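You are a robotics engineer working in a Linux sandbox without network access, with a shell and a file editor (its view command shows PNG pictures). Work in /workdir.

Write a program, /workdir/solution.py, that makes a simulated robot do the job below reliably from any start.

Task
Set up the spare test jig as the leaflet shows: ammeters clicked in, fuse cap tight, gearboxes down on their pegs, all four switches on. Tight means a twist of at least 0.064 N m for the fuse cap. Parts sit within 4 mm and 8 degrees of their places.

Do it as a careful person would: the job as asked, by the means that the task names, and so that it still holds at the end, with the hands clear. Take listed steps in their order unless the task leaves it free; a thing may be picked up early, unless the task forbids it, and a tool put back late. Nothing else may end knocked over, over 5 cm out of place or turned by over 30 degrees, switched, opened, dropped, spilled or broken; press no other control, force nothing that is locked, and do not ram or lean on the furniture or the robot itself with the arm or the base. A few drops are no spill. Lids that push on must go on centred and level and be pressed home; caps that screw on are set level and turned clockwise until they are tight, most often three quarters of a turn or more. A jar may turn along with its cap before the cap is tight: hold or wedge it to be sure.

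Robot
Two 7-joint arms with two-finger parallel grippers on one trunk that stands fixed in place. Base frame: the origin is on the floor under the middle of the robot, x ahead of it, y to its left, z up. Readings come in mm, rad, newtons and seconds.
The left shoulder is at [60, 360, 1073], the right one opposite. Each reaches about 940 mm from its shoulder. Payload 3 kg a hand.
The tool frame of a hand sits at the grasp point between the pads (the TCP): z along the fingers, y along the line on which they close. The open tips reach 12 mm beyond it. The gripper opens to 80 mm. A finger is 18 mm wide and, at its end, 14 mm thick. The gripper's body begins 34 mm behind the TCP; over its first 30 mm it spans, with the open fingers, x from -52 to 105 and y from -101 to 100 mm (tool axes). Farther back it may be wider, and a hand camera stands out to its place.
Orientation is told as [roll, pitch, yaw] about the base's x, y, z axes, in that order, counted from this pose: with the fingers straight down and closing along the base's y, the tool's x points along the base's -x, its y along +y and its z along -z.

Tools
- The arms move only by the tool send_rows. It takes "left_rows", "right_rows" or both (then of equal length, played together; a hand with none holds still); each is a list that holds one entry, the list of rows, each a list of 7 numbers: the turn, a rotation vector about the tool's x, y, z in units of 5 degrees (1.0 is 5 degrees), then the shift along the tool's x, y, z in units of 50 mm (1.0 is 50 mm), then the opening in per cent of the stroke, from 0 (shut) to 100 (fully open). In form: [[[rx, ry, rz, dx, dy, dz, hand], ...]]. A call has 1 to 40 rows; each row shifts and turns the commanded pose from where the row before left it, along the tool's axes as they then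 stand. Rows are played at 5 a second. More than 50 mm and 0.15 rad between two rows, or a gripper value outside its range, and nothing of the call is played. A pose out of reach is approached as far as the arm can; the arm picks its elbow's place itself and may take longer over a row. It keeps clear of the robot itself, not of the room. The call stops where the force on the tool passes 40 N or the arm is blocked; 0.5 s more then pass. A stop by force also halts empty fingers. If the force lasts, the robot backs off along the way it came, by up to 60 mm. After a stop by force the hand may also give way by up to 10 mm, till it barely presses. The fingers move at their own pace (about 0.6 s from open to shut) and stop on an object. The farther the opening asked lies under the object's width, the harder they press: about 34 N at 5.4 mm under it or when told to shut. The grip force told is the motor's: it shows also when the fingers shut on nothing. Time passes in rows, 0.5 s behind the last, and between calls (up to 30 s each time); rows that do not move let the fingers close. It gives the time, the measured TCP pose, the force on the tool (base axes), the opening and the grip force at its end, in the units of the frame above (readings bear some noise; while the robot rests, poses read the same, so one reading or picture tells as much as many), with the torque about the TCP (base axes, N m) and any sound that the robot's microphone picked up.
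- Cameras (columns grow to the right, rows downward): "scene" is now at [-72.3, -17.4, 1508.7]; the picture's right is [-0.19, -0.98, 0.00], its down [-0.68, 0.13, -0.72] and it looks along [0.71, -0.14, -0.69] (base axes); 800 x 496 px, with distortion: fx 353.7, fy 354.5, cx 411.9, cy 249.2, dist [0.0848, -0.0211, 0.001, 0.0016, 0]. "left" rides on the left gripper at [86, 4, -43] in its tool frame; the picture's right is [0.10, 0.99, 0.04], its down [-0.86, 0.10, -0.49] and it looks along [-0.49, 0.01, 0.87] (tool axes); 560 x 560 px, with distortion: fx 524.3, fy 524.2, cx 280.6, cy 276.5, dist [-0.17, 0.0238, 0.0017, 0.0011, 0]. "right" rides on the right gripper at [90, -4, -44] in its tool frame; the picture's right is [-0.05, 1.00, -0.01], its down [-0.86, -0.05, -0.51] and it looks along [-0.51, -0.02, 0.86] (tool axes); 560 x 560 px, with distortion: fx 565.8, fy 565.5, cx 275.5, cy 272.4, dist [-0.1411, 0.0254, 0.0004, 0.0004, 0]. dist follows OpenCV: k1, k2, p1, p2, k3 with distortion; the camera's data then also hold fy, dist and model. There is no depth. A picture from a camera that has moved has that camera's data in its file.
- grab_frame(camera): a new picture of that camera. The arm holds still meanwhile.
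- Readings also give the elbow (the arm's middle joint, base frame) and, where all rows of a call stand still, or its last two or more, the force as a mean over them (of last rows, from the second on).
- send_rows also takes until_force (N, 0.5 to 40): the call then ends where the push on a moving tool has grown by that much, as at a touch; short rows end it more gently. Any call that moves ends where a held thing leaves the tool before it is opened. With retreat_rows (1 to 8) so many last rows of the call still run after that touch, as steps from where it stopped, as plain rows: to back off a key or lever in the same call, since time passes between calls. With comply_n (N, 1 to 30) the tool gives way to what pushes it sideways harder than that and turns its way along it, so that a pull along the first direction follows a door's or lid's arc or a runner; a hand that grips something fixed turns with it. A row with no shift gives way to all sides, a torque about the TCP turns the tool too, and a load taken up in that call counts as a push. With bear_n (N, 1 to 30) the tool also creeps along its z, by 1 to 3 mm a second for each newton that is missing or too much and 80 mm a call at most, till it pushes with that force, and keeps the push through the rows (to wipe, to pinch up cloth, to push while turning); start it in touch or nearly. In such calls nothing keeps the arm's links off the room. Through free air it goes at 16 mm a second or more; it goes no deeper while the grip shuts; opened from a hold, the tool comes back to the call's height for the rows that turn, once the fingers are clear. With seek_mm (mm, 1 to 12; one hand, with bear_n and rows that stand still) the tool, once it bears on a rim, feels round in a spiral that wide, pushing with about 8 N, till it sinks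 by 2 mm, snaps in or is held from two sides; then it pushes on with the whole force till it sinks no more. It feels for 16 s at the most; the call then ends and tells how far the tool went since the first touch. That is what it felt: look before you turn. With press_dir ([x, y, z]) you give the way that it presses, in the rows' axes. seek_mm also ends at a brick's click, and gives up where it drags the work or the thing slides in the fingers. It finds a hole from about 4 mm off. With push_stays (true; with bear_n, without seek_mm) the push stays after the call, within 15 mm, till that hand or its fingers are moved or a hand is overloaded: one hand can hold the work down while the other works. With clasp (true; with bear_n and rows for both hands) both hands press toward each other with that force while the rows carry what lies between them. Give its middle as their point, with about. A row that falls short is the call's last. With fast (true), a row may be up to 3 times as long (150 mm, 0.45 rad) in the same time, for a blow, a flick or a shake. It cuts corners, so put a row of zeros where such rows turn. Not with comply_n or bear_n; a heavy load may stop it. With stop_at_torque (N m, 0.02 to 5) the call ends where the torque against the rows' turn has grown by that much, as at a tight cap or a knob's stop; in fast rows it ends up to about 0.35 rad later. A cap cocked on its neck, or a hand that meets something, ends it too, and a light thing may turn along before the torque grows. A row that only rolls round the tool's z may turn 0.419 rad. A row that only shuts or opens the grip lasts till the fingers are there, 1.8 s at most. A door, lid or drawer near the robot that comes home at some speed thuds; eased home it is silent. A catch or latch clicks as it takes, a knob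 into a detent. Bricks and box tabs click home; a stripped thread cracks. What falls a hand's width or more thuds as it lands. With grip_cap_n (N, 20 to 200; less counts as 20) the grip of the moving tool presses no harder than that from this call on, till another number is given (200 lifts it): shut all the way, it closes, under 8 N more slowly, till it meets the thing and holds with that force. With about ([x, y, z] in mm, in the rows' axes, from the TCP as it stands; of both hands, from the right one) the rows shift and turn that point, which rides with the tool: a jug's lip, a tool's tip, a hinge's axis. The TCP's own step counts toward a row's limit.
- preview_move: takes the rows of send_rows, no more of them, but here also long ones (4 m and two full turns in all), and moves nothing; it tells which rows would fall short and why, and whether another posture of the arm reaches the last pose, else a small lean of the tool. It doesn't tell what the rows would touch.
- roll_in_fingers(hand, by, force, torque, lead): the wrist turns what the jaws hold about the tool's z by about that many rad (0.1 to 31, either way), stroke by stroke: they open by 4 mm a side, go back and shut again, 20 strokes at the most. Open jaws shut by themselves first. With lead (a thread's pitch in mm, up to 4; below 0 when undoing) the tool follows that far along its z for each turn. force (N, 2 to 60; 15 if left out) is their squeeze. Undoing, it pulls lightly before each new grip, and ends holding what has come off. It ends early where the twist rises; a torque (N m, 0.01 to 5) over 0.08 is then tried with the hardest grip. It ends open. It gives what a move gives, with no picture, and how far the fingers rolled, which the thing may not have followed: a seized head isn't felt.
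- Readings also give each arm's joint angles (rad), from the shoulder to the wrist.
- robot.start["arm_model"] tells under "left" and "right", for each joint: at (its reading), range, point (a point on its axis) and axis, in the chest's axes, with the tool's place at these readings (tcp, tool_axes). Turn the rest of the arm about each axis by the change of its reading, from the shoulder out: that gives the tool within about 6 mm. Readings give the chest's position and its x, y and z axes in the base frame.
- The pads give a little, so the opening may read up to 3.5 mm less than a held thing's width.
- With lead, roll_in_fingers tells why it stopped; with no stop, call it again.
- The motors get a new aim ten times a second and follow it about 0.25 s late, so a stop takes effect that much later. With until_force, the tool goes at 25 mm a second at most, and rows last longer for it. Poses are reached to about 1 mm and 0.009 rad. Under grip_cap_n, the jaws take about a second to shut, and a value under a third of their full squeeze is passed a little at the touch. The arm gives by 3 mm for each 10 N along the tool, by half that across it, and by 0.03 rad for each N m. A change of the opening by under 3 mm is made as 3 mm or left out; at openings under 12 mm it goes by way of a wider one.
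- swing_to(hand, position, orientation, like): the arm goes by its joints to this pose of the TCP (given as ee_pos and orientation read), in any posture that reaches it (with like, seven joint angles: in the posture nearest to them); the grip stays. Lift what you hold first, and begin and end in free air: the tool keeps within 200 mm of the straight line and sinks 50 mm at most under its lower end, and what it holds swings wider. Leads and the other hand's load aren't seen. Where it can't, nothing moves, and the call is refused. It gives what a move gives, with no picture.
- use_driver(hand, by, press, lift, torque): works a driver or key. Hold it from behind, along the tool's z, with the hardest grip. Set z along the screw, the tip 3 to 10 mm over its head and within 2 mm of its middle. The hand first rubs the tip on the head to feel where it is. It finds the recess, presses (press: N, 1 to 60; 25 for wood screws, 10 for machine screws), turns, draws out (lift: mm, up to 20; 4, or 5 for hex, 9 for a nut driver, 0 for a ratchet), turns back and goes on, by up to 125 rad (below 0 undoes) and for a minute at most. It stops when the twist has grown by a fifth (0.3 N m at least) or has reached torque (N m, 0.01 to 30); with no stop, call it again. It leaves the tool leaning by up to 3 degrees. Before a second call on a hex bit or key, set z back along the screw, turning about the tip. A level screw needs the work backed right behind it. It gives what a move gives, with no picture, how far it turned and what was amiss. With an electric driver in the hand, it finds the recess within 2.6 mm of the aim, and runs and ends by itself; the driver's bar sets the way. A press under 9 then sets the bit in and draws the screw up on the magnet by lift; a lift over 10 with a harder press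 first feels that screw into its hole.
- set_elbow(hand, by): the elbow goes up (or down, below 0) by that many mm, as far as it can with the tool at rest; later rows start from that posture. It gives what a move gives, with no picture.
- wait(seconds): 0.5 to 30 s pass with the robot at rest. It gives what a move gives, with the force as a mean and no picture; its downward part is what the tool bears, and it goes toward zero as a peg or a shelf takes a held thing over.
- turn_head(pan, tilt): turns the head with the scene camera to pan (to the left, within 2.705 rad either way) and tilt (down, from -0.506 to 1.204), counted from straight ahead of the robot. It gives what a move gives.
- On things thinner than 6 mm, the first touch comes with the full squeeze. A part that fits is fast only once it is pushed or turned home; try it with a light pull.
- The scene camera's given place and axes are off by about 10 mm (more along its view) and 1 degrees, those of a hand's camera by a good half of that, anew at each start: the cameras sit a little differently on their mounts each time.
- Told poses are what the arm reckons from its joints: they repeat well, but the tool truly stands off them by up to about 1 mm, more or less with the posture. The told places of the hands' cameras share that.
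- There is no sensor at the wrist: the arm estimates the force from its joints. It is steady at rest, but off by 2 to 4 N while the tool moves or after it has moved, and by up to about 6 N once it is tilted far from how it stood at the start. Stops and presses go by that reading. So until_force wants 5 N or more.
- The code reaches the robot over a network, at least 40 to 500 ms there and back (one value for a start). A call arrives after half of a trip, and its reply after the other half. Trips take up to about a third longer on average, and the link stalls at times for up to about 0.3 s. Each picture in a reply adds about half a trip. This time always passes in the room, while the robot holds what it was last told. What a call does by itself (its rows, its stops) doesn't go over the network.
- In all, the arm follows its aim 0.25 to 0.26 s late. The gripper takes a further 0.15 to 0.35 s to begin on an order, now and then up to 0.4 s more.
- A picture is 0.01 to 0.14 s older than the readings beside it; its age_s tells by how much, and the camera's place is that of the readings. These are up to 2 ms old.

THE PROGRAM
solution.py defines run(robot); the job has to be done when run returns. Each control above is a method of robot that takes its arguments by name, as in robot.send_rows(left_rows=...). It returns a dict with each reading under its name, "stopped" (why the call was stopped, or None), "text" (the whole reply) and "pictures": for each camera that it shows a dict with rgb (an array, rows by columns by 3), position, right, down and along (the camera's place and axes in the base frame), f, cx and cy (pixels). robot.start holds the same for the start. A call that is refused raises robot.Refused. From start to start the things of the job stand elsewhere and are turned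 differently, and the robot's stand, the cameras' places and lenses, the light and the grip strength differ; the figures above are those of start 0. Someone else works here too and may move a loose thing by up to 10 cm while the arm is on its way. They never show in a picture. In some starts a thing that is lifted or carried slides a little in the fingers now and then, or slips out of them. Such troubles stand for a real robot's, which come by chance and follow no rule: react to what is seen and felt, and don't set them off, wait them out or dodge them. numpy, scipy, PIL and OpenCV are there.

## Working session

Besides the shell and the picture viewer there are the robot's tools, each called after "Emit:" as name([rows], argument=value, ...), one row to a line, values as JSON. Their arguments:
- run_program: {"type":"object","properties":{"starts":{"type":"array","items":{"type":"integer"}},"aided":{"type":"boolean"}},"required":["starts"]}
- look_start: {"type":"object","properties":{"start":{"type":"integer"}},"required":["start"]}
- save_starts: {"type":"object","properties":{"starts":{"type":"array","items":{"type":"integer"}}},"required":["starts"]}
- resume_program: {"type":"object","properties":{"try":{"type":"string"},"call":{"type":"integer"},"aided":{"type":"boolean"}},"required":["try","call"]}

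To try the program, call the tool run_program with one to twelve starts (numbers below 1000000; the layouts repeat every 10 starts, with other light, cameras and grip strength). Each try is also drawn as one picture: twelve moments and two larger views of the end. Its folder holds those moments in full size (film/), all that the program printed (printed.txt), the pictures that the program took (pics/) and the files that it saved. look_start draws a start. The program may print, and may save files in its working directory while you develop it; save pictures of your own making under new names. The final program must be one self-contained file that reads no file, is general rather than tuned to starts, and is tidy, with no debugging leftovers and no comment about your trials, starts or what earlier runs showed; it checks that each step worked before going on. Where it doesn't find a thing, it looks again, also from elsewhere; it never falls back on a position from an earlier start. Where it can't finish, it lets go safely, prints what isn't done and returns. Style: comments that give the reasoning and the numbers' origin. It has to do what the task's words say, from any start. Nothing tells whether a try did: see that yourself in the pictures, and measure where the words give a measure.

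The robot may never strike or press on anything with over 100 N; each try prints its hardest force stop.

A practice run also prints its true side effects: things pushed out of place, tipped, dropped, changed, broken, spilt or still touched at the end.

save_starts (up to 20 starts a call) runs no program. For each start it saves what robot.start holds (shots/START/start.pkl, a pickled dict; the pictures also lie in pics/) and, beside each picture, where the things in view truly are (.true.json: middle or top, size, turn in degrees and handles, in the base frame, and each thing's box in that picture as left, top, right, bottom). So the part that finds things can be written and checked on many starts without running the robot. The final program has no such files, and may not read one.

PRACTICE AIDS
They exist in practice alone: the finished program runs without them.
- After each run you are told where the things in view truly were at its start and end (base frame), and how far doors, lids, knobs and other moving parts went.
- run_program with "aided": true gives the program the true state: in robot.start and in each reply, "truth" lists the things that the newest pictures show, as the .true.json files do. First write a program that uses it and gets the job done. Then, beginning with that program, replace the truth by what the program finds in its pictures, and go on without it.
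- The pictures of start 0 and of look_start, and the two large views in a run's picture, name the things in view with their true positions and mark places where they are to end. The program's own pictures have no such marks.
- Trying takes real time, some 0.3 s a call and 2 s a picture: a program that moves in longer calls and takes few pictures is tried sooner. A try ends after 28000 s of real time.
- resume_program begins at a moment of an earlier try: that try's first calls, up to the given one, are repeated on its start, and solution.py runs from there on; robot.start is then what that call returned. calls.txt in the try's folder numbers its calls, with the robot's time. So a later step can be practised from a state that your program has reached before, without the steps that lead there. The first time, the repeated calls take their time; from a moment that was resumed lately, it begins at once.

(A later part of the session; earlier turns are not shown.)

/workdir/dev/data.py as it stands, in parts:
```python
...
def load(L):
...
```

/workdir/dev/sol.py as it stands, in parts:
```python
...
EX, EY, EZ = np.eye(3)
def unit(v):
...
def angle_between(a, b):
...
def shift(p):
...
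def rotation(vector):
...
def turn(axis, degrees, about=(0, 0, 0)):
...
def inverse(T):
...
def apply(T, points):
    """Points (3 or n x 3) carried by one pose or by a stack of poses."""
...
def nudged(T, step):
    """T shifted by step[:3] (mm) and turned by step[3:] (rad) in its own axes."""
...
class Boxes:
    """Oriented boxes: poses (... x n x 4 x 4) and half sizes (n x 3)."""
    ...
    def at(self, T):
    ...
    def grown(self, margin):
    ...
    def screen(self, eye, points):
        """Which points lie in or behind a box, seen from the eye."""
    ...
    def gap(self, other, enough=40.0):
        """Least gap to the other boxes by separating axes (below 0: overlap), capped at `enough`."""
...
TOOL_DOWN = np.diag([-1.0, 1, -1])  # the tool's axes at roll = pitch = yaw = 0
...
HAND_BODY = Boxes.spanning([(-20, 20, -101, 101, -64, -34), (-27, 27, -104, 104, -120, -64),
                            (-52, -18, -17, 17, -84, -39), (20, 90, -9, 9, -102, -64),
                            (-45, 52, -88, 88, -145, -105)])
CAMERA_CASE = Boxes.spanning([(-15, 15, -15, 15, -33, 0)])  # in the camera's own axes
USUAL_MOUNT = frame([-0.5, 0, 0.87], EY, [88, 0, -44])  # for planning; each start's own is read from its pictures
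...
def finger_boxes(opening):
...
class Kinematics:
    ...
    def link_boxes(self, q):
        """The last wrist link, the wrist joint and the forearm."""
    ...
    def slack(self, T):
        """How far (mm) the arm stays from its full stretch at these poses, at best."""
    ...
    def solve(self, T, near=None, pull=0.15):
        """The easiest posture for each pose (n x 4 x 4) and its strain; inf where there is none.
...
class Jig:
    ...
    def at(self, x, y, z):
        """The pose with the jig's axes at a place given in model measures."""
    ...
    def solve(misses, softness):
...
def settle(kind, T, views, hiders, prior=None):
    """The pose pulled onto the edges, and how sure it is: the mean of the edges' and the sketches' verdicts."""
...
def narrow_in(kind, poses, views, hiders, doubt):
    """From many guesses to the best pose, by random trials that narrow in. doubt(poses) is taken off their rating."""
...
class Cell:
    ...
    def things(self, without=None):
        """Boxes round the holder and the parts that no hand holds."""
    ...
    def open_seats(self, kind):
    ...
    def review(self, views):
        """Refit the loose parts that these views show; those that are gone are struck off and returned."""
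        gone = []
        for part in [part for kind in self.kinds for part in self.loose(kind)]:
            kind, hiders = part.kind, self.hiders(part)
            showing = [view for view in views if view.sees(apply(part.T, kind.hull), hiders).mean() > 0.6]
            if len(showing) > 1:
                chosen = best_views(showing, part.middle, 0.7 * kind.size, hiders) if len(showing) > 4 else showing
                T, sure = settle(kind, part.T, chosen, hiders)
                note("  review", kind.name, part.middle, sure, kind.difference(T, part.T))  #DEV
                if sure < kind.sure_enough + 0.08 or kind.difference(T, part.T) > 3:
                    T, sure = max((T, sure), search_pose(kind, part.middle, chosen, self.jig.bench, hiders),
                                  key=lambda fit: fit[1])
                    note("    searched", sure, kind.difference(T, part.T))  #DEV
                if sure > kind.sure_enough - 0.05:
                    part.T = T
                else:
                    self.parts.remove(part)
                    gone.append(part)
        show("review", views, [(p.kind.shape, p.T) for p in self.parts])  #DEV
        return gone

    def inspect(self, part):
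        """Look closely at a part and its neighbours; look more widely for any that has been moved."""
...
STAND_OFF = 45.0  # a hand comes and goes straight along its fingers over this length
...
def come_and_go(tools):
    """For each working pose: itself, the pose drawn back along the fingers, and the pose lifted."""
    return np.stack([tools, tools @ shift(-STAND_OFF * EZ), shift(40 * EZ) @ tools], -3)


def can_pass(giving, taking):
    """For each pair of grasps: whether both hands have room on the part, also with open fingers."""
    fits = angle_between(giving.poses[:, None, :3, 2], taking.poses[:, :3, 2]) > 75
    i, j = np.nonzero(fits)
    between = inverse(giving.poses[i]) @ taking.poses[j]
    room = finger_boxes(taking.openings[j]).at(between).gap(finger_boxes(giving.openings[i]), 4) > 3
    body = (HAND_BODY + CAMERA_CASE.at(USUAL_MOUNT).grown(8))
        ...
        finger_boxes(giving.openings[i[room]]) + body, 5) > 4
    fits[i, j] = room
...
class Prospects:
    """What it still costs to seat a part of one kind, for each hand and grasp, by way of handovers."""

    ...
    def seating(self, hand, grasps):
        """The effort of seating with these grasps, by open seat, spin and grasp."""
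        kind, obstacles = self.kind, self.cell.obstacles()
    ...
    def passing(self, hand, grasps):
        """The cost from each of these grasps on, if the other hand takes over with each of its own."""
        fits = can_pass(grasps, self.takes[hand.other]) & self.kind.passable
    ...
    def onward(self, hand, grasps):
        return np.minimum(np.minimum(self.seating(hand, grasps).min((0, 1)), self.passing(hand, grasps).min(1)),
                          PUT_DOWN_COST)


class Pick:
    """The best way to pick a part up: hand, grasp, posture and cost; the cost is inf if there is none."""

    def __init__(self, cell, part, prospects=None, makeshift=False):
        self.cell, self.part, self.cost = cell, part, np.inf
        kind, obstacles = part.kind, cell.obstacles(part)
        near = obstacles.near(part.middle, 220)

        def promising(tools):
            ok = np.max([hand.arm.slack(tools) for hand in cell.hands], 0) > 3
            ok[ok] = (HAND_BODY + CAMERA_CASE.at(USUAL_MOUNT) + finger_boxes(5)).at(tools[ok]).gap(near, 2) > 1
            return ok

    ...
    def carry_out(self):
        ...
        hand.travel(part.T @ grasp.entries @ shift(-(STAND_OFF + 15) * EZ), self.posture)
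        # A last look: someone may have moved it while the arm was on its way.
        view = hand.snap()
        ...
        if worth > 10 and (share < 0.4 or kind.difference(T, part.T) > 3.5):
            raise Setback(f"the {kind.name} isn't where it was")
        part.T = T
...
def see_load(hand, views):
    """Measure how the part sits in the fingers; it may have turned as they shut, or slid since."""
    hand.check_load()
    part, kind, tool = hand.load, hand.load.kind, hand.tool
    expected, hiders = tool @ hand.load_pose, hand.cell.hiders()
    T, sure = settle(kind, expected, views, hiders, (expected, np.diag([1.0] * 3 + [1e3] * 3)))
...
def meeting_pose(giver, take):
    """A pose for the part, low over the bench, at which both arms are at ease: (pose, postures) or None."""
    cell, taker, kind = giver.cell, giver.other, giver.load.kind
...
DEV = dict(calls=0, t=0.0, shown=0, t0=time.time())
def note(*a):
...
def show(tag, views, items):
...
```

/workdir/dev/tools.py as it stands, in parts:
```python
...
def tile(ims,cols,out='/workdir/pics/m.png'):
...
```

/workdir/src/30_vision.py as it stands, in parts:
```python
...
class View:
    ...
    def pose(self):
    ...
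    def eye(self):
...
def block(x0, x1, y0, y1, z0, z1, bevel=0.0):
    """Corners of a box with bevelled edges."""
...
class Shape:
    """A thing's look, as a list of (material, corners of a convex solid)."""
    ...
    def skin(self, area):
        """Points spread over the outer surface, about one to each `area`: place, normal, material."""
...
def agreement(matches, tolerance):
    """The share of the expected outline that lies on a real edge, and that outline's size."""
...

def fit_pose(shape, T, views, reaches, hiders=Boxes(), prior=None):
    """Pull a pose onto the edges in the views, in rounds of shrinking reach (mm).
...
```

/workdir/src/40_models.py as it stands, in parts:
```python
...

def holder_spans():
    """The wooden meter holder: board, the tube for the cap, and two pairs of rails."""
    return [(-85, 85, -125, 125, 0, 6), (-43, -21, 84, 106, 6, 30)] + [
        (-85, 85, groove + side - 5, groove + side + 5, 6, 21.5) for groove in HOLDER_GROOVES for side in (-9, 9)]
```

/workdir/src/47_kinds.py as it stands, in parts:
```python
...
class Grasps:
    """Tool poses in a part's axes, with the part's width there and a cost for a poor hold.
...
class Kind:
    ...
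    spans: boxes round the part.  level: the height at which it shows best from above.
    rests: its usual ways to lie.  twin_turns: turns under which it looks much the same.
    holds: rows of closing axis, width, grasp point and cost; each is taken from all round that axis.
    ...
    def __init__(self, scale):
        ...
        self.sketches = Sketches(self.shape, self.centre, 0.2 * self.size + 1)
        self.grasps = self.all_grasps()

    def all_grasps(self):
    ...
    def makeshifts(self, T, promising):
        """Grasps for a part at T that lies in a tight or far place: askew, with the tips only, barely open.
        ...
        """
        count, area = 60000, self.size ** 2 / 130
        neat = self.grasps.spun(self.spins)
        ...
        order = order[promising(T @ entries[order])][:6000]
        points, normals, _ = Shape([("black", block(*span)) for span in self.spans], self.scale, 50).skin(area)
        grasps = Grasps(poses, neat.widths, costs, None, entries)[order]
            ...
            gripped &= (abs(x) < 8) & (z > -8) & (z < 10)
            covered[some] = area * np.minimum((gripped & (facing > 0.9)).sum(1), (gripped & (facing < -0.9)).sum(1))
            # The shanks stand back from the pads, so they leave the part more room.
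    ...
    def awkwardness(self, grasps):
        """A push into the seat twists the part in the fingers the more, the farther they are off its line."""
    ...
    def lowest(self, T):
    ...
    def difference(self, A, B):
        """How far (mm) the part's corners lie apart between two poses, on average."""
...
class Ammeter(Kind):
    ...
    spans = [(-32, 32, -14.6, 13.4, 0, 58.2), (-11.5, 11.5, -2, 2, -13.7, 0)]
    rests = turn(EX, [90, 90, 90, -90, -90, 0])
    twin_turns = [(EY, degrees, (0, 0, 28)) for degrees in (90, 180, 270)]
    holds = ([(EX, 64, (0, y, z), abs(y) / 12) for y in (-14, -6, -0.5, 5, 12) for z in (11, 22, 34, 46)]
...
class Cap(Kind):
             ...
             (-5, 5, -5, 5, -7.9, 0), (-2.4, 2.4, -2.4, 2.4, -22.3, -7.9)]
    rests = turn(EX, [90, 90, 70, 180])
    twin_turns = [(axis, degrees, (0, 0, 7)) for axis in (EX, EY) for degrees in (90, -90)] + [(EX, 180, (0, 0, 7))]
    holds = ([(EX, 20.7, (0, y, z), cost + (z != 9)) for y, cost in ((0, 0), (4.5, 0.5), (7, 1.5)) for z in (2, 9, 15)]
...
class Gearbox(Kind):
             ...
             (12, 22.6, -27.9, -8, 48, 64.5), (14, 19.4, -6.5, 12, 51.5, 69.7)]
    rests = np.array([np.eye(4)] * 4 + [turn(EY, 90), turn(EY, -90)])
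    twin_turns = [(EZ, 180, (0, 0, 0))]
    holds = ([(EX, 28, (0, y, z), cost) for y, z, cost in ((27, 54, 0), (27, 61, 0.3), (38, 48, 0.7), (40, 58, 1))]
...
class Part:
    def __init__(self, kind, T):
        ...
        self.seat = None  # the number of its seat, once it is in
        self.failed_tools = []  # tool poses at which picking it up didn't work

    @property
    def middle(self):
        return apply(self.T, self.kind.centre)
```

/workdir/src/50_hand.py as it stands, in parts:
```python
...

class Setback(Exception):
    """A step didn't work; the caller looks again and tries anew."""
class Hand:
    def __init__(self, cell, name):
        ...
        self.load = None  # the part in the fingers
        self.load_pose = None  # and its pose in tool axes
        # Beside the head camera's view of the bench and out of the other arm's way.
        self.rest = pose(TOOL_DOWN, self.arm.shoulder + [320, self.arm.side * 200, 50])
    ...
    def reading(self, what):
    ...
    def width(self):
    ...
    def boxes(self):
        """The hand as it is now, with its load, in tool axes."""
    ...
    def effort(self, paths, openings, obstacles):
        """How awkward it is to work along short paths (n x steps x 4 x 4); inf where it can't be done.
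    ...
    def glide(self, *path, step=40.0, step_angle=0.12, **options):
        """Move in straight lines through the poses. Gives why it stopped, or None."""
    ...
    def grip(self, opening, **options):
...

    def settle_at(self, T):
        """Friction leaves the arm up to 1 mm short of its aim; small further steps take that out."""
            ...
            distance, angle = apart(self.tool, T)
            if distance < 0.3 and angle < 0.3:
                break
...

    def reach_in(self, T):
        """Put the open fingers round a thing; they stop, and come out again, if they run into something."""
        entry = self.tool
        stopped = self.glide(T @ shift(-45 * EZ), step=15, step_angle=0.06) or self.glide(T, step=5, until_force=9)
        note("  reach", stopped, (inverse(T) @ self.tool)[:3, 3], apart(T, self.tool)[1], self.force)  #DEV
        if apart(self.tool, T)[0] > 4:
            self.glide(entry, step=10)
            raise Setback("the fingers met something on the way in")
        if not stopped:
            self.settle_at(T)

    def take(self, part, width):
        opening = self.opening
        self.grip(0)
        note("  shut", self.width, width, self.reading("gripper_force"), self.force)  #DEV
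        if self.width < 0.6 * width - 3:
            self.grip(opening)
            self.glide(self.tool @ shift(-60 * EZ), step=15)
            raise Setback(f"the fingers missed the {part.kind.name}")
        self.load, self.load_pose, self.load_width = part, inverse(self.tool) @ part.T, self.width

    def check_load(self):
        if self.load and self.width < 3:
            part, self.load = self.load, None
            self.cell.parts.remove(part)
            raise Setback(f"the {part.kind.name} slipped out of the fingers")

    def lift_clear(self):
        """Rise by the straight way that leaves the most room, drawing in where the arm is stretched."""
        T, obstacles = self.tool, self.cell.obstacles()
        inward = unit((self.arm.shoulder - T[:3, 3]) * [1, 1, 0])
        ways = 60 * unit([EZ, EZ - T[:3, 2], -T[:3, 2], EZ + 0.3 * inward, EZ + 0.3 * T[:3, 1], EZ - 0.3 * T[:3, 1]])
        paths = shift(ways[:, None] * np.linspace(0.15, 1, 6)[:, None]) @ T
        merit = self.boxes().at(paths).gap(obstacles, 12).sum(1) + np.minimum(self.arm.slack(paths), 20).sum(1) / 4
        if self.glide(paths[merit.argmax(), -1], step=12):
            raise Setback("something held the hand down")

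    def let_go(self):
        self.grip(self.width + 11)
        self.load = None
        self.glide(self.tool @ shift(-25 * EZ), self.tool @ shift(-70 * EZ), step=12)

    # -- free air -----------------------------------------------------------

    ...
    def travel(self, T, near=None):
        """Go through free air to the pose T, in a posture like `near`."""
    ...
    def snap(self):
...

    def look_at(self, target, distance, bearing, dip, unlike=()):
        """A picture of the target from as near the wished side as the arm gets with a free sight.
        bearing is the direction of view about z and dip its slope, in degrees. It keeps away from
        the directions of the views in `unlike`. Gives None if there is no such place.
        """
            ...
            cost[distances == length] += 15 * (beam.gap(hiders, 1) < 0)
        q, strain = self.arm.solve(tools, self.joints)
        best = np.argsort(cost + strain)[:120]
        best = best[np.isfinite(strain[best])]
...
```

View /workdir/pics/m.png

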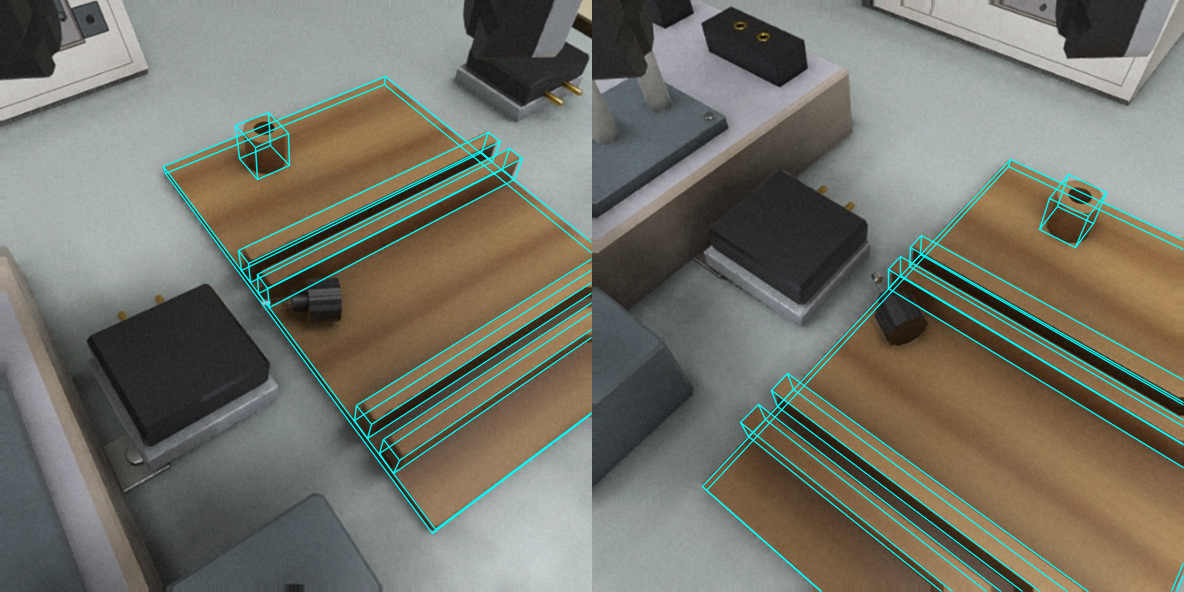

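```bash
cd /workdir && cat > src/70_moving.py <<'E'

# ---------------------------------------------------------------------------
# Getting a part from where it lies into a hand that can seat it.
# ---------------------------------------------------------------------------

# On the scale of Hand.effort, where 2 or 3 is easy.
HANDOVER_COST, SHOVE_COST, PUT_DOWN_COST = 4.0, 14.0, 22.0


def come_and_go(tools):
    """For each working pose: itself, the pose drawn back along the fingers, and the pose lifted."""
    return np.stack([tools, tools @ shift(-STAND_OFF * EZ), shift(STAND_OFF * EZ) @ tools], -3)


def can_pass(giving, taking):
    """For each pair of grasps: whether both hands have room on the part, also with open fingers."""
    fits = angle_between(giving.poses[:, None, :3, 2], taking.poses[:, :3, 2]) > 75
    i, j = np.nonzero(fits)
    between = inverse(giving.poses[i]) @ taking.poses[j]
    room = finger_boxes(taking.openings[j]).at(between).gap(finger_boxes(giving.openings[i]), 4) > 3
    body = HAND_BODY + CAMERA_CASE.at(USUAL_MOUNT).grown(8)
    room[room] = (finger_boxes(taking.openings[j[room]]) + body).at(between[room]).gap(
        finger_boxes(giving.openings[i[room]]) + body, 5) > 4
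    fits[i, j] = room
    return fits


class Prospects:
    """What it still costs to seat a part of one kind, for each hand and grasp, by way of handovers."""

    def __init__(self, cell, kind):
        self.cell, self.kind = cell, kind
        grasps = kind.grasps
        direct = {hand: self.seating(hand, grasps).min((0, 1)) + grasps.costs for hand in cell.hands}
        # Grasps worth passing to: the best that seat the part, and a spread of others in between.
        best = {hand: np.argsort(direct[hand])[:60] for hand in cell.hands}
        self.takes = {hand: grasps[best[hand]] for hand in cell.hands}
        self.values = {hand: direct[hand][best[hand]] for hand in cell.hands}
        spread = np.argsort(grasps.costs + kind.rng.uniform(0, 3, len(grasps)))[:150]
        via = {hand: self.passing(hand, grasps[spread]).min(1) + grasps.costs[spread] for hand in cell.hands}
        self.takes = {hand: grasps[np.r_[best[hand], spread]] for hand in cell.hands}
        self.values = {hand: np.r_[self.values[hand], via[hand]] for hand in cell.hands}

    def seating(self, hand, grasps):
        """The effort of seating with these grasps, by open seat, spin and grasp."""
        kind, obstacles = self.kind, self.cell.obstacles()
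        spun, seats = grasps.spun(kind.spins), kind.seats(self.cell.jig)
        costs = [hand.effort(come_and_go(seats[seat] @ spun.poses), spun.openings, obstacles)[0]
                 for seat in self.cell.open_seats(kind)]
        return np.reshape(costs, (-1, len(kind.spins), len(grasps))) + kind.awkwardness(grasps)

    def passing(self, hand, grasps):
        """The cost from each of these grasps on, if the other hand takes over with each of its own."""
        fits = can_pass(grasps, self.takes[hand.other]) & self.kind.passable
        return np.where(fits, HANDOVER_COST + self.values[hand.other], np.inf)

    def onward(self, hand, grasps):
        return np.minimum(np.minimum(self.seating(hand, grasps).min((0, 1)), self.passing(hand, grasps).min(1)),
                          PUT_DOWN_COST)


def last_look(hand, part):
    """Make sure from close by that the part is still there: it may be moved while the arm is on its way."""
    kind, view = part.kind, hand.snap()
    T, matches = fit_pose(kind.shape, part.T, [view], (3, 2, 1), hand.cell.hiders(part), trust(part.T, 0.35, 0.4))
    share, worth = agreement(matches, 0.9)
    note("  last look", share, worth, kind.difference(T, part.T))  #DEV
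    show("last", [view], [(kind.shape, T)])  #DEV
    if worth > 10 and (share < 0.4 or kind.difference(T, part.T) > 3.5):
        raise Setback(f"the {kind.name} isn't where it was")
    part.T = T


def see_load(hand, views):
    """Measure how the part sits in the fingers; it may have turned as they shut, or slid since.

    Gives whether the pictures bear the measure out.
    """
    hand.check_load()
    part, kind, tool = hand.load, hand.load.kind, hand.tool
    expected, hiders = tool @ hand.load_pose, hand.cell.hiders()

    def refined(T):
        T, matches = fit_pose(kind.shape, T, views, (5, 3, 2, 1.2), hiders, trust(T, 1, 2))
        return T, agreement(matches, 1.0)[0]

    T, share = refined(expected)
    note("  load", len(views), share, kind.difference(T, expected))  #DEV
    if share < 0.65 or kind.difference(T, expected) > 3:
        slides = kind.rng.normal(size=(2500, 6)) * [7, 1, 7, 0.15, 0.4, 0.15] * kind.rng.uniform(0.2, 1.5, (2500, 1))
        fingers = finger_boxes(hand.width).at(tool)

        def doubt(poses):
            return kind.difference(poses, expected) / 400 + np.maximum(abs(kind.boxes.at(poses).gap(fingers)) - 3, 0) / 50

        searched = narrow_in(kind, nudged(tool, slides) @ hand.load_pose, views, hiders, doubt)[0]
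        T, share = max((T, share), refined(searched), key=lambda fit: fit[1] - doubt(fit[0][None])[0])
        note("    searched", share, kind.difference(T, expected))  #DEV
    show("load", views, [(kind.shape, T)])  #DEV
    if share > 0.45:
        hand.load_pose = inverse(tool) @ T
    part.T = tool @ hand.load_pose
    return share > 0.45


def side_view(hand, part, unlike=()):
    """A list with this hand's picture of a part that the other hand works on; empty if it gets none."""
    away = part.middle - hand.arm.shoulder
    view = hand.look_at(part.middle, 160 + 1.6 * part.kind.size,
                        np.degrees(np.arctan2(away[1], away[0])) - 20 * hand.arm.side, 25, unlike, part)
    return [view] if view else []


class Pick:
    """The best way to pick a part up: hand, grasp, posture and cost; the cost is inf if there is none."""

    def __init__(self, cell, part, prospects=None, makeshift=False, also=Boxes()):
        self.part, self.cost, self.effort = part, np.inf, np.inf
        kind, obstacles = part.kind, cell.obstacles(part) + also
        near = obstacles.near(part.middle, 220)

        def promising(tools):
            ok = np.max([hand.arm.slack(tools) for hand in cell.hands], 0) > 3
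            ok[ok] = (HAND_BODY + CAMERA_CASE.at(USUAL_MOUNT) + finger_boxes(5)).at(tools[ok]).gap(near, 2) > 1
            return ok

        if kind.boxes.at(shift(np.outer((12, 25), EZ)) @ part.T).gap(cell.things(part)).min() < -7:
            return  # something lies on it
        grasps = kind.makeshifts(part.T, promising) if makeshift else kind.grasps.spun(kind.spins)
        for hand in cell.hands:
            costs, postures = hand.effort(come_and_go(part.T @ grasps.entries), grasps.openings, obstacles)
            costs += grasps.costs + part.grudge(part.T @ grasps.entries)
            best = np.argsort(costs)[:120]
            best = best[np.isfinite(costs[best])]
            if len(best):
                totals = costs[best] + (0.7 * prospects.onward(hand, grasps[best]) if prospects else 0)
                if totals.min() < self.cost:
                    k = best[totals.argmin()]
                    self.cost, self.effort, self.hand = totals.min(), costs[k], hand
                    self.grasp, self.posture = grasps[k], postures[k]

    def carry_out(self):
        hand, part, grasp = self.hand, self.part, self.grasp
        note("PICK", part.kind.name, jig_xy(hand.cell, part), hand.name, self.cost, self.effort, grasp.entries[:3, 1:].T, grasp.widths, grasp.openings)  #DEV
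        part.failed_tools.append(part.T @ grasp.entries)
        hand.grip(grasp.openings)
        hand.travel(part.T @ grasp.entries @ shift(-STAND_OFF * EZ), self.posture)
        last_look(hand, part)
        hand.reach_in(part.T @ grasp.entries)
        hand.take(part, grasp)
        hand.lift_clear()
        see_load(hand, [hand.snap()])
        part.failed_tools.pop()


def unease(cell, kind, poses):
    """How badly a part would lie at these poses: close to other things, far off, or near the bench's edges."""
    middles = apply(poses, kind.centre)
    x, y, _ = apply(inverse(cell.jig.T), middles).T
    far = np.min([norm((middles - hand.arm.shoulder)[:, :2], axis=1) for hand in cell.hands], 0)
    return np.maximum(far - 680, 0) / 25 + np.maximum(60 - y, 0) / 15 + np.maximum(abs(x) - 480, 0) / 10


class Shove:
    """The best way to slide a part into the open with shut fingers: pushed from behind or drawn by its top."""

    def __init__(self, cell, part):
        self.part, self.effort = part, np.inf
        kind, rng, count = part.kind, part.kind.rng, 12000
        around = cell.hiders(part) + cell.tray
        ways, lengths = apply(turn(EZ, np.arange(0, 360, 3)), EX), np.arange(0, 241, 10.0)
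        ways = ways[abs(ways @ part.T[:3, 2]) > 0.9] if len(kind.spins) > 1 else ways  # or it would roll away
        poses = (shift(ways[:, None] * lengths[:, None]) @ part.T).reshape(-1, 4, 4)
        gaps = kind.boxes.at(poses).gap(around, 60).reshape(-1, len(lengths))
        costs = unease(cell, kind, poses).reshape(gaps.shape) - 1.5 * np.sqrt(np.maximum(gaps, 0)) + lengths / 60
        gains = np.where(np.minimum.accumulate(gaps, 1) > np.minimum(gaps[:, :1], 2) - 3, costs[:, :1] - costs, 0)
        if gains.max(initial=0) < 1:
            return
        i, j = np.unravel_index(rng.choice(np.flatnonzero(gains > 0.5 * gains.max()), count), gains.shape)
        points, normals = apply(part.T, kind.skin[0]), kind.skin[1] @ part.T[:3, :3].T
        from_middle = (points - part.middle) * [1, 1, 0] / kind.size
        on_top = (normals[:, 2] > 0.7) & (points[:, 2] > points[:, 2].max() - 3) & (norm(from_middle, axis=1) < 0.6)
        behind = (ways @ normals.T < -0.8) & (abs(np.cross(EZ, ways) @ from_middle.T) < 0.35) & kind.passable
        k = np.array([rng.choice(np.flatnonzero(row)) if row.any() else -1 for row in (on_top | behind)[i]])
        i, j, k = i[k >= 0], j[k >= 0], k[k >= 0]
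        facing = np.where(on_top[k, None], EZ, normals[k])
        leans = rng.uniform(0, 55, len(k))
        tools = (turn(apply(turn(EZ, rng.uniform(0, 360, len(k))), EX), leans)
                 @ turn(EZ, rng.uniform(0, 360, len(k))) @ pose(TOOL_DOWN))
        # The shut tips are a block; the middle of its leading face, edge or corner goes to the spot.
        toward, tips = -(facing[:, None] @ tools[:, :3, :3])[:, 0], np.array([9, 14, 11.5])
        leading = np.clip(toward / 0.3, -1, 1) * tips
        back = ((abs(toward) * tips - toward * leading).sum(1) + 3)[:, None] * facing
        tools = shift(points[k] + back) @ tools @ shift(-leading)
        moves = ways[i] * lengths[j, None]
        paths = np.concatenate([come_and_go(tools), shift(moves[:, None] * [[0.33], [0.66], [1]]) @ tools[:, None]], 1)
        for hand in cell.hands:
            efforts, postures = hand.effort(paths, 0, cell.obstacles(part))
            efforts += (SHOVE_COST + gains.max() - gains[i, j] + leans / 20 + part.grudge(tools) + 3 * ~on_top[k]
                        + 4 * abs((np.cross(EZ, ways[i]) * from_middle[k]).sum(1)))
            efforts[(finger_boxes(0) + hand.body).at(paths[:, :2]).gap(kind.boxes.at(part.T)).min(1) < 1] = np.inf
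            if efforts.min(initial=np.inf) < self.effort:
                n = efforts.argmin()
                self.effort, self.hand, self.posture = efforts[n], hand, postures[n]
                self.tool, self.move, self.by_top = inverse(part.T) @ tools[n], moves[n], on_top[k[n]]

    def carry_out(self):
        hand, part = self.hand, self.part
        note("SHOVE", part.kind.name, jig_xy(hand.cell, part), hand.name, self.effort, self.move, self.by_top, (part.T @ self.tool)[:3, 2])  #DEV
        part.failed_tools.append(part.T @ self.tool)
        hand.grip(0)
        hand.travel(part.T @ self.tool @ shift(-STAND_OFF * EZ), self.posture)
        last_look(hand, part)
        hand.reach_in(part.T @ self.tool)
        start = hand.tool
        if self.by_top:  # the rubber tips hold better on the part than the part does on the bench
            hand.glide(shift(-12 * EZ) @ start, step=2, until_force=6)
            hand.glide(hand.tool, hand.tool, shift(self.move) @ hand.tool, step=6.5, bear_n=6, press_dir=hand.downward)
        else:
            hand.glide(shift(self.move) @ start, step=6.5, until_force=10)
        part.T = shift((hand.tool - start)[:3, 3] * [1, 1, 0]) @ part.T
        hand.lift_clear()


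def best_way(cell, part, prospects=None):
    """A neat pick if there is an easy one; else the least awkward of that, a makeshift pick and a shove."""
    way = Pick(cell, part, prospects)
    if way.effort > 9:
        way = min(way, Pick(cell, part, prospects, makeshift=True), key=lambda pick: pick.cost)
    if way.effort > SHOVE_COST + 4:
        way = min(way, Shove(cell, part), key=lambda way: way.effort)
    return way


def fetch(cell, parts, prospects=None):
    """Pick up the easiest of these parts, or slide it to where it can be picked up."""
    efforts = [Pick(cell, part).effort + 3 * part.tries for part in parts]
    if min(efforts) > 9:
        efforts = [min(best_way(cell, part).effort, 60) + 3 * part.tries for part in parts]
    part = parts[np.argmin(efforts)]
    part.tries += 1
    cell.inspect(part)
    if part in cell.parts:
        way = best_way(cell, part, prospects)
        if not np.isfinite(way.effort):
            raise Setback(f"no way to get at the {part.kind.name}")
        way.carry_out()


def meeting_pose(giver, take):
    """A pose for the part, low over the bench, at which both arms are at ease: (pose, postures) or None."""
    cell, taker, kind = giver.cell, giver.other, giver.load.kind
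    count = 6000
    places = apply(cell.jig.T, kind.rng.uniform([-450, 70, 150], [450, 190, 330], (count, 3)))
    poses = pose(Rotation.random(count, random_state=kind.rng).as_matrix(), places) @ shift(-kind.centre)
    gives, takes = poses @ inverse(giver.load_pose), poses @ take.poses
    keep = np.nonzero((giver.arm.slack(gives) > 25) & (taker.arm.slack(takes) > 25))[0]
    obstacles = cell.obstacles().grown(15)
    cost, q_give = giver.effort(come_and_go(gives[keep]), giver.width, obstacles)
    more, q_take = taker.effort(come_and_go(takes[keep]), take.openings, obstacles)
    cost += more + (places[keep, 2] - cell.jig.bench) / 100 + 0.1 * ((q_give - giver.joints) ** 2).sum(1)
    cost[kind.boxes.at(poses[keep]).gap(obstacles) < 15] = np.inf
    for k in np.argsort(cost)[:40]:
        hands = [hand.body.at(T[keep[k]]) for hand, T in ((giver, gives), (taker, takes))]
        links = [giver.arm.link_boxes(q_give[k]), taker.arm.link_boxes(q_take[k])]
        if np.isfinite(cost[k]) and min(links[0].gap(hands[1] + links[1]), links[1].gap(hands[0])) > 30:
            note("  meeting", apply(inverse(cell.jig.T), places[keep[k]]), cost[k])  #DEV
            return poses[keep[k]], q_give[k], q_take[k]
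    return None


def hand_over(giver, take, meeting):
    taker, part = giver.other, giver.load
    T, q_give, q_take = meeting
    note("HANDOVER to", taker.name, take.poses[:3, 1:].T, take.widths)  #DEV
    giver.travel(T @ inverse(giver.load_pose), q_give)
    taker.grip(take.openings)
    taker.travel(T @ take.poses @ shift(-(STAND_OFF + 35) * EZ), q_take)
    if not see_load(giver, [giver.snap(), taker.snap()]):
        raise Setback(f"it isn't clear how the {part.kind.name} sits in the fingers")
    tool = part.T @ take.poses
    giving = (finger_boxes(giver.width + 8) + giver.body).at(giver.tool)
    if apart(part.T, T)[1] > 15 or taker.boxes().at(tool).gap(giving) < 0.5:
        raise Setback(f"the {part.kind.name} has slid too far for this handover")
    taker.reach_in(tool)
    taker.take(part, take, tolerance=3.5)
    giver.let_go()
    see_load(taker, [taker.snap(), giver.snap()])


def put_down(hand, prospects=None):
    """Lay the load on a free spot of the bench, so that it is easy to take anew."""
    cell, part, kind, count = hand.cell, hand.load, hand.load.kind, 5000
    rng, obstacles = kind.rng, cell.obstacles()
    stands = rng.choice(kind.stands, count) @ rng.choice(kind.spins, count)
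    # If no proper stand suits this grasp, it is set down askew and left to settle.
    tilts = rng.normal(size=(count, 3)) * rng.choice([0, 0, 0, 0.2, 0.6], (count, 1))
    poses = pose(rotation(tilts)) @ turn(EZ, rng.uniform(0, 360, count)) @ stands @ shift(-kind.centre)
    poses[:, :3, 3] += apply(cell.jig.T, rng.uniform([-530, 20, 0], [530, 330, 0], (count, 3)))
    poses[:, 2, 3] += cell.jig.bench - kind.lowest(poses)
    gaps = kind.boxes.at(poses).gap(cell.hiders() + cell.tray + cell.seat_boxes(cell.ammeter).grown(60), 60)
    costs, postures = hand.effort(come_and_go(poses @ inverse(hand.load_pose)), hand.width + 10, obstacles)
    costs += unease(cell, kind, poses) + 40 * norm(tilts, axis=1) + np.where(gaps > 8, (60 - gaps) / 10, np.inf)
    best = np.argsort(costs)[:80]
    if prospects:
        again = [other.effort(come_and_go(poses[best, None] @ takes.poses).reshape(-1, 3, 4, 4),
                              np.tile(takes.openings, len(best)), obstacles)[0].reshape(len(best), -1) + values
                 for other, takes, values in prospects.from_above(poses[best])]
        costs[best] += np.minimum(np.concatenate(again, 1).min(1, initial=np.inf), PUT_DOWN_COST + 8)
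    k = best[costs[best].argmin()]
    if not np.isfinite(costs[k]):
        raise Setback(f"no place to put the {kind.name} down")
    note("PUT DOWN", apply(inverse(cell.jig.T), poses[k, :3, 3]), poses[k, 2, :3], costs[k], gaps[k])  #DEV
    hand.travel(shift(STAND_OFF * EZ) @ poses[k] @ inverse(hand.load_pose), postures[k])
    see_load(hand, [hand.snap()])
    tool = poses[k] @ inverse(hand.load_pose)
    if hand.boxes().at(shift(6 * EZ) @ tool).gap(obstacles) < 0:
        raise Setback(f"the {kind.name} has slid in the fingers")
    hand.glide(shift(30 * EZ) @ tool, shift(-8 * EZ) @ tool, step=4, step_angle=0.06, until_force=6)
    part.T, part.handlings, part.failed_tools = hand.tool @ hand.load_pose, 0, []
    hand.let_go()

E
python - <<'E'
p='/workdir/src/70_moving.py'; s=open(p).read()
s=s.replace('''                          PUT_DOWN_COST)


def last_look''','''                          PUT_DOWN_COST)

    def anew(self, poses):
        """The cost of picking the part up again from each of these poses and seating it."""
        costs, obstacles = np.full(len(poses), PUT_DOWN_COST + 8), self.cell.obstacles()
        for hand in self.cell.hands:
            takes, values = self.takes[hand].spun(self.kind.spins), np.tile(self.values[hand], len(self.kind.spins))
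            i, j = np.nonzero((poses[:, 2, :3] @ takes.poses[:, :3, 2].T < -0.5) & np.isfinite(values)
                              & (abs(poses[:, 2, :3] @ takes.poses[:, :3, 1].T) < 0.1))
            efforts = hand.effort(come_and_go(poses[i] @ takes.poses[j]), takes.openings[j], obstacles)[0]
            np.minimum.at(costs, i, efforts + values[j])
        return costs


def last_look''')
a=s.index("        again = ["); b=s.index("    k = best[costs[best].argmin()]")
s=s[:a]+"        costs[best] += prospects.anew(poses[best])\n"+s[b:]
open(p,'w').write(s)

p='/workdir/src/47_kinds.py'; s=open(p).read()
s=s.replace('''        self.grasps = self.all_grasps()
''','''        self.patch = self.size ** 2 / 130  # the area that each point of the skin stands for
        self.skin = Shape([("black", block(*span)) for span in self.spans], scale, 50).skin(self.patch)
        self.grasps = self.all_grasps()
''')
s=s.replace("count, area = 60000, self.size ** 2 / 130","count = 60000")
s=s.replace('''points, normals, _ = Shape([("black", block(*span)) for span in self.spans], self.scale, 50).skin(area)''','points, normals, _ = self.skin')
s=s.replace("covered[some] = area * np.minimum((gripped & (facing > 0.9)).sum(1), (gripped & (facing < -0.9)).sum(1))","covered[some] = self.patch * np.minimum(*[(gripped & (side * facing > 0.9)).sum(1) for side in (1, -1)])")
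s=s.replace("    rests: its usual ways to lie.  twin_turns","    rests: its usual ways to lie.  stands: the ways to put it down.\n    twin_turns")
s=s.replace("    rests = turn(EX, [90, 90, 90, -90, -90, 0])\n","    rests, stands = turn(EX, [90, 90, 90, -90, -90, 0]), turn(EX, [90, -90])\n")
s=s.replace("    rests = turn(EX, [90, 90, 70, 180])\n","    rests, stands = turn(EX, [90, 90, 70, 180]), turn(EX, [90])\n")
s=s.replace("    rests = np.array([np.eye(4)] * 4 + [turn(EY, 90), turn(EY, -90)])\n","    rests, stands = turn(EY, [0, 0, 0, 0, 90, -90]), turn(EY, [0, 0, -90])\n")
s=s.replace('''        self.failed_tools = []  # tool poses at which picking it up didn't work
''','''        self.failed_tools = []  # tool poses at which picking it up didn't work
        self.tries = 0  # how often it has been fetched
        self.handlings = 0  # handovers and tries at a seat since it last lay on the bench

    def grudge(self, tools):
        """A cost for tool poses like those that failed, so that the next try differs."""
        return sum(10 * np.maximum(1 - distance / 30 - angle / 60, 0)
                   for distance, angle in (apart(tools, failed) for failed in self.failed_tools))
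''')
open(p,'w').write(s)

p='/workdir/src/30_vision.py'; s=open(p).read()
s=s.replace('''def fit_pose(shape''','''def trust(T, mm, degrees):
    """A prior for fit_pose: the pose is believed to about so many mm and degrees."""
    return T, np.diag(np.repeat([mm, np.radians(degrees)], 3) ** -2.0)


def fit_pose(shape''')
open(p,'w').write(s)

p='/workdir/src/40_models.py'; s=open(p).read()
s=s.replace("(-85, 85, groove + side - 5, groove + side + 5, 6, 21.5)","(-81, 81, groove + side - 5, groove + side + 5, 6, 21)").replace("\n\n\n\ndef holder","\n\n\ndef holder")
open(p,'w').write(s)

p='/workdir/src/50_hand.py'; s=open(p).read()
s=s.replace('''class Setback(''','''STAND_OFF = 50.0  # a hand comes and goes straight along its fingers over this length


class Setback(''')
s=s.replace('''        self.load_pose = None  # and its pose in tool axes
''','''        self.load_pose = None  # its pose in tool axes
        self.load_cost = 0.0  # and how poor the hold on it is
''')
s=s.replace('''    @property
    def told_mount(self):''','''    @property
    def downward(self):
        return (-self.tool[2, :3]).tolist()

    @property
    def grasp(self):
        return Grasps(inverse(self.load_pose)[None], np.array([self.width]), np.array([self.load_cost]))

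    @property
    def told_mount(self):''')
a=s.index("    def reach_in("); b=s.index("    # -- free air")
s=s[:a]+'''    def reach_in(self, T):
        """Bring the fingers to a pose along their length; if they run into something they come out again."""
        entry = self.tool
        stopped = (self.glide(T @ shift(-STAND_OFF * EZ), step=15, step_angle=0.06)
                   or self.glide(T, step=5, until_force=9))
        note("  reach", stopped, (inverse(T) @ self.tool)[:3, 3], apart(T, self.tool)[1], self.force)  #DEV
        if apart(self.tool, T)[0] > 4:
            self.glide(entry, step=10)
            raise Setback("the fingers met something on the way in")
        if not stopped:
            self.settle_at(T, 0.6)

    def take(self, part, grasp, tolerance=9.0):
        """Shut the fingers; they have the part if they stop at about its width."""
        self.grip(0)
        note("  shut", self.width, grasp.widths, self.reading("gripper_force"), self.force)  #DEV
        if abs(self.width - grasp.widths) > tolerance:
            self.grip(grasp.openings)
            self.glide(self.tool @ shift(-STAND_OFF * EZ), step=12)
            raise Setback(f"the fingers didn't get the {part.kind.name} properly")
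        self.load, self.load_cost = part, grasp.costs
        self.load_pose = inverse(self.tool) @ part.T @ grasp.entries @ inverse(grasp.poses)

    def check_load(self):
        if self.load and self.width < 3:
            part, self.load = self.load, None
            self.cell.parts.remove(part)
            raise Setback(f"the {part.kind.name} slipped out of the fingers")

    def lift_clear(self):
        """Rise by the straight way that leaves the most room, drawing in where the arm is stretched."""
        T, obstacles = self.tool, self.cell.obstacles()
        inward = unit((self.arm.shoulder - T[:3, 3]) * [1, 1, 0])
        ways = 65 * unit([EZ, EZ - T[:3, 2], -T[:3, 2], EZ + 0.3 * inward, *(EZ + 0.4 * np.r_[T[:3, :2].T, -T[:3, :2].T])])
        paths = shift(ways[:, None] * np.linspace(0.1, 1, 7)[:, None]) @ T
        merit = self.boxes().at(paths).gap(obstacles, 10).sum(1) + np.minimum(self.arm.slack(paths), 20).sum(1) / 4
        if self.glide(*paths[merit.argmax(), [0, 1, -1]], step=10):
            self.check_load()
            raise Setback("something held the hand down")

    def let_go(self):
        self.grip(self.width + 10)
        self.load = None
        self.glide(self.tool @ shift(-STAND_OFF * EZ), step=10)

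'''+s[b:]
s=s.replace('''    def settle_at(self, T):''','''    def settle_at(self, T, tolerance=0.35):''').replace("if distance < 0.3 and angle < 0.3:","if max(distance, angle) < tolerance:")
s=s.replace("def look_at(self, target, distance, bearing, dip, unlike=()):","def look_at(self, target, distance, bearing, dip, unlike=(), part=None):")
s=s.replace('''        the directions of the views in `unlike`. Gives None if there is no such place.''','''        the directions of the views in `unlike` and from those in which `part` is partly hidden.
        Gives None if there is no such place.''')
s=s.replace('''        q, strain = self.arm.solve(tools, self.joints)
        best = np.argsort(cost + strain)[:120]''','''        if part:
            hiders += self.cell.things(part) + finger_boxes(self.other.width + 2).at(self.other.tool)
            spots = apply(part.T, (part.kind.skin[0][::12] * 4 + part.kind.centre) / 5)
            sights, which = np.unique(along.round(6), axis=0, return_inverse=True)
            cost += 20 * np.array([hiders.screen(target - distance * sight, spots).mean() for sight in sights])[which.ravel()]
        q, strain = self.arm.solve(tools, self.joints)
        best = np.argsort(cost + strain)[:200]''')
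open(p,'w').write(s)
E
```

```text
(no output)
```

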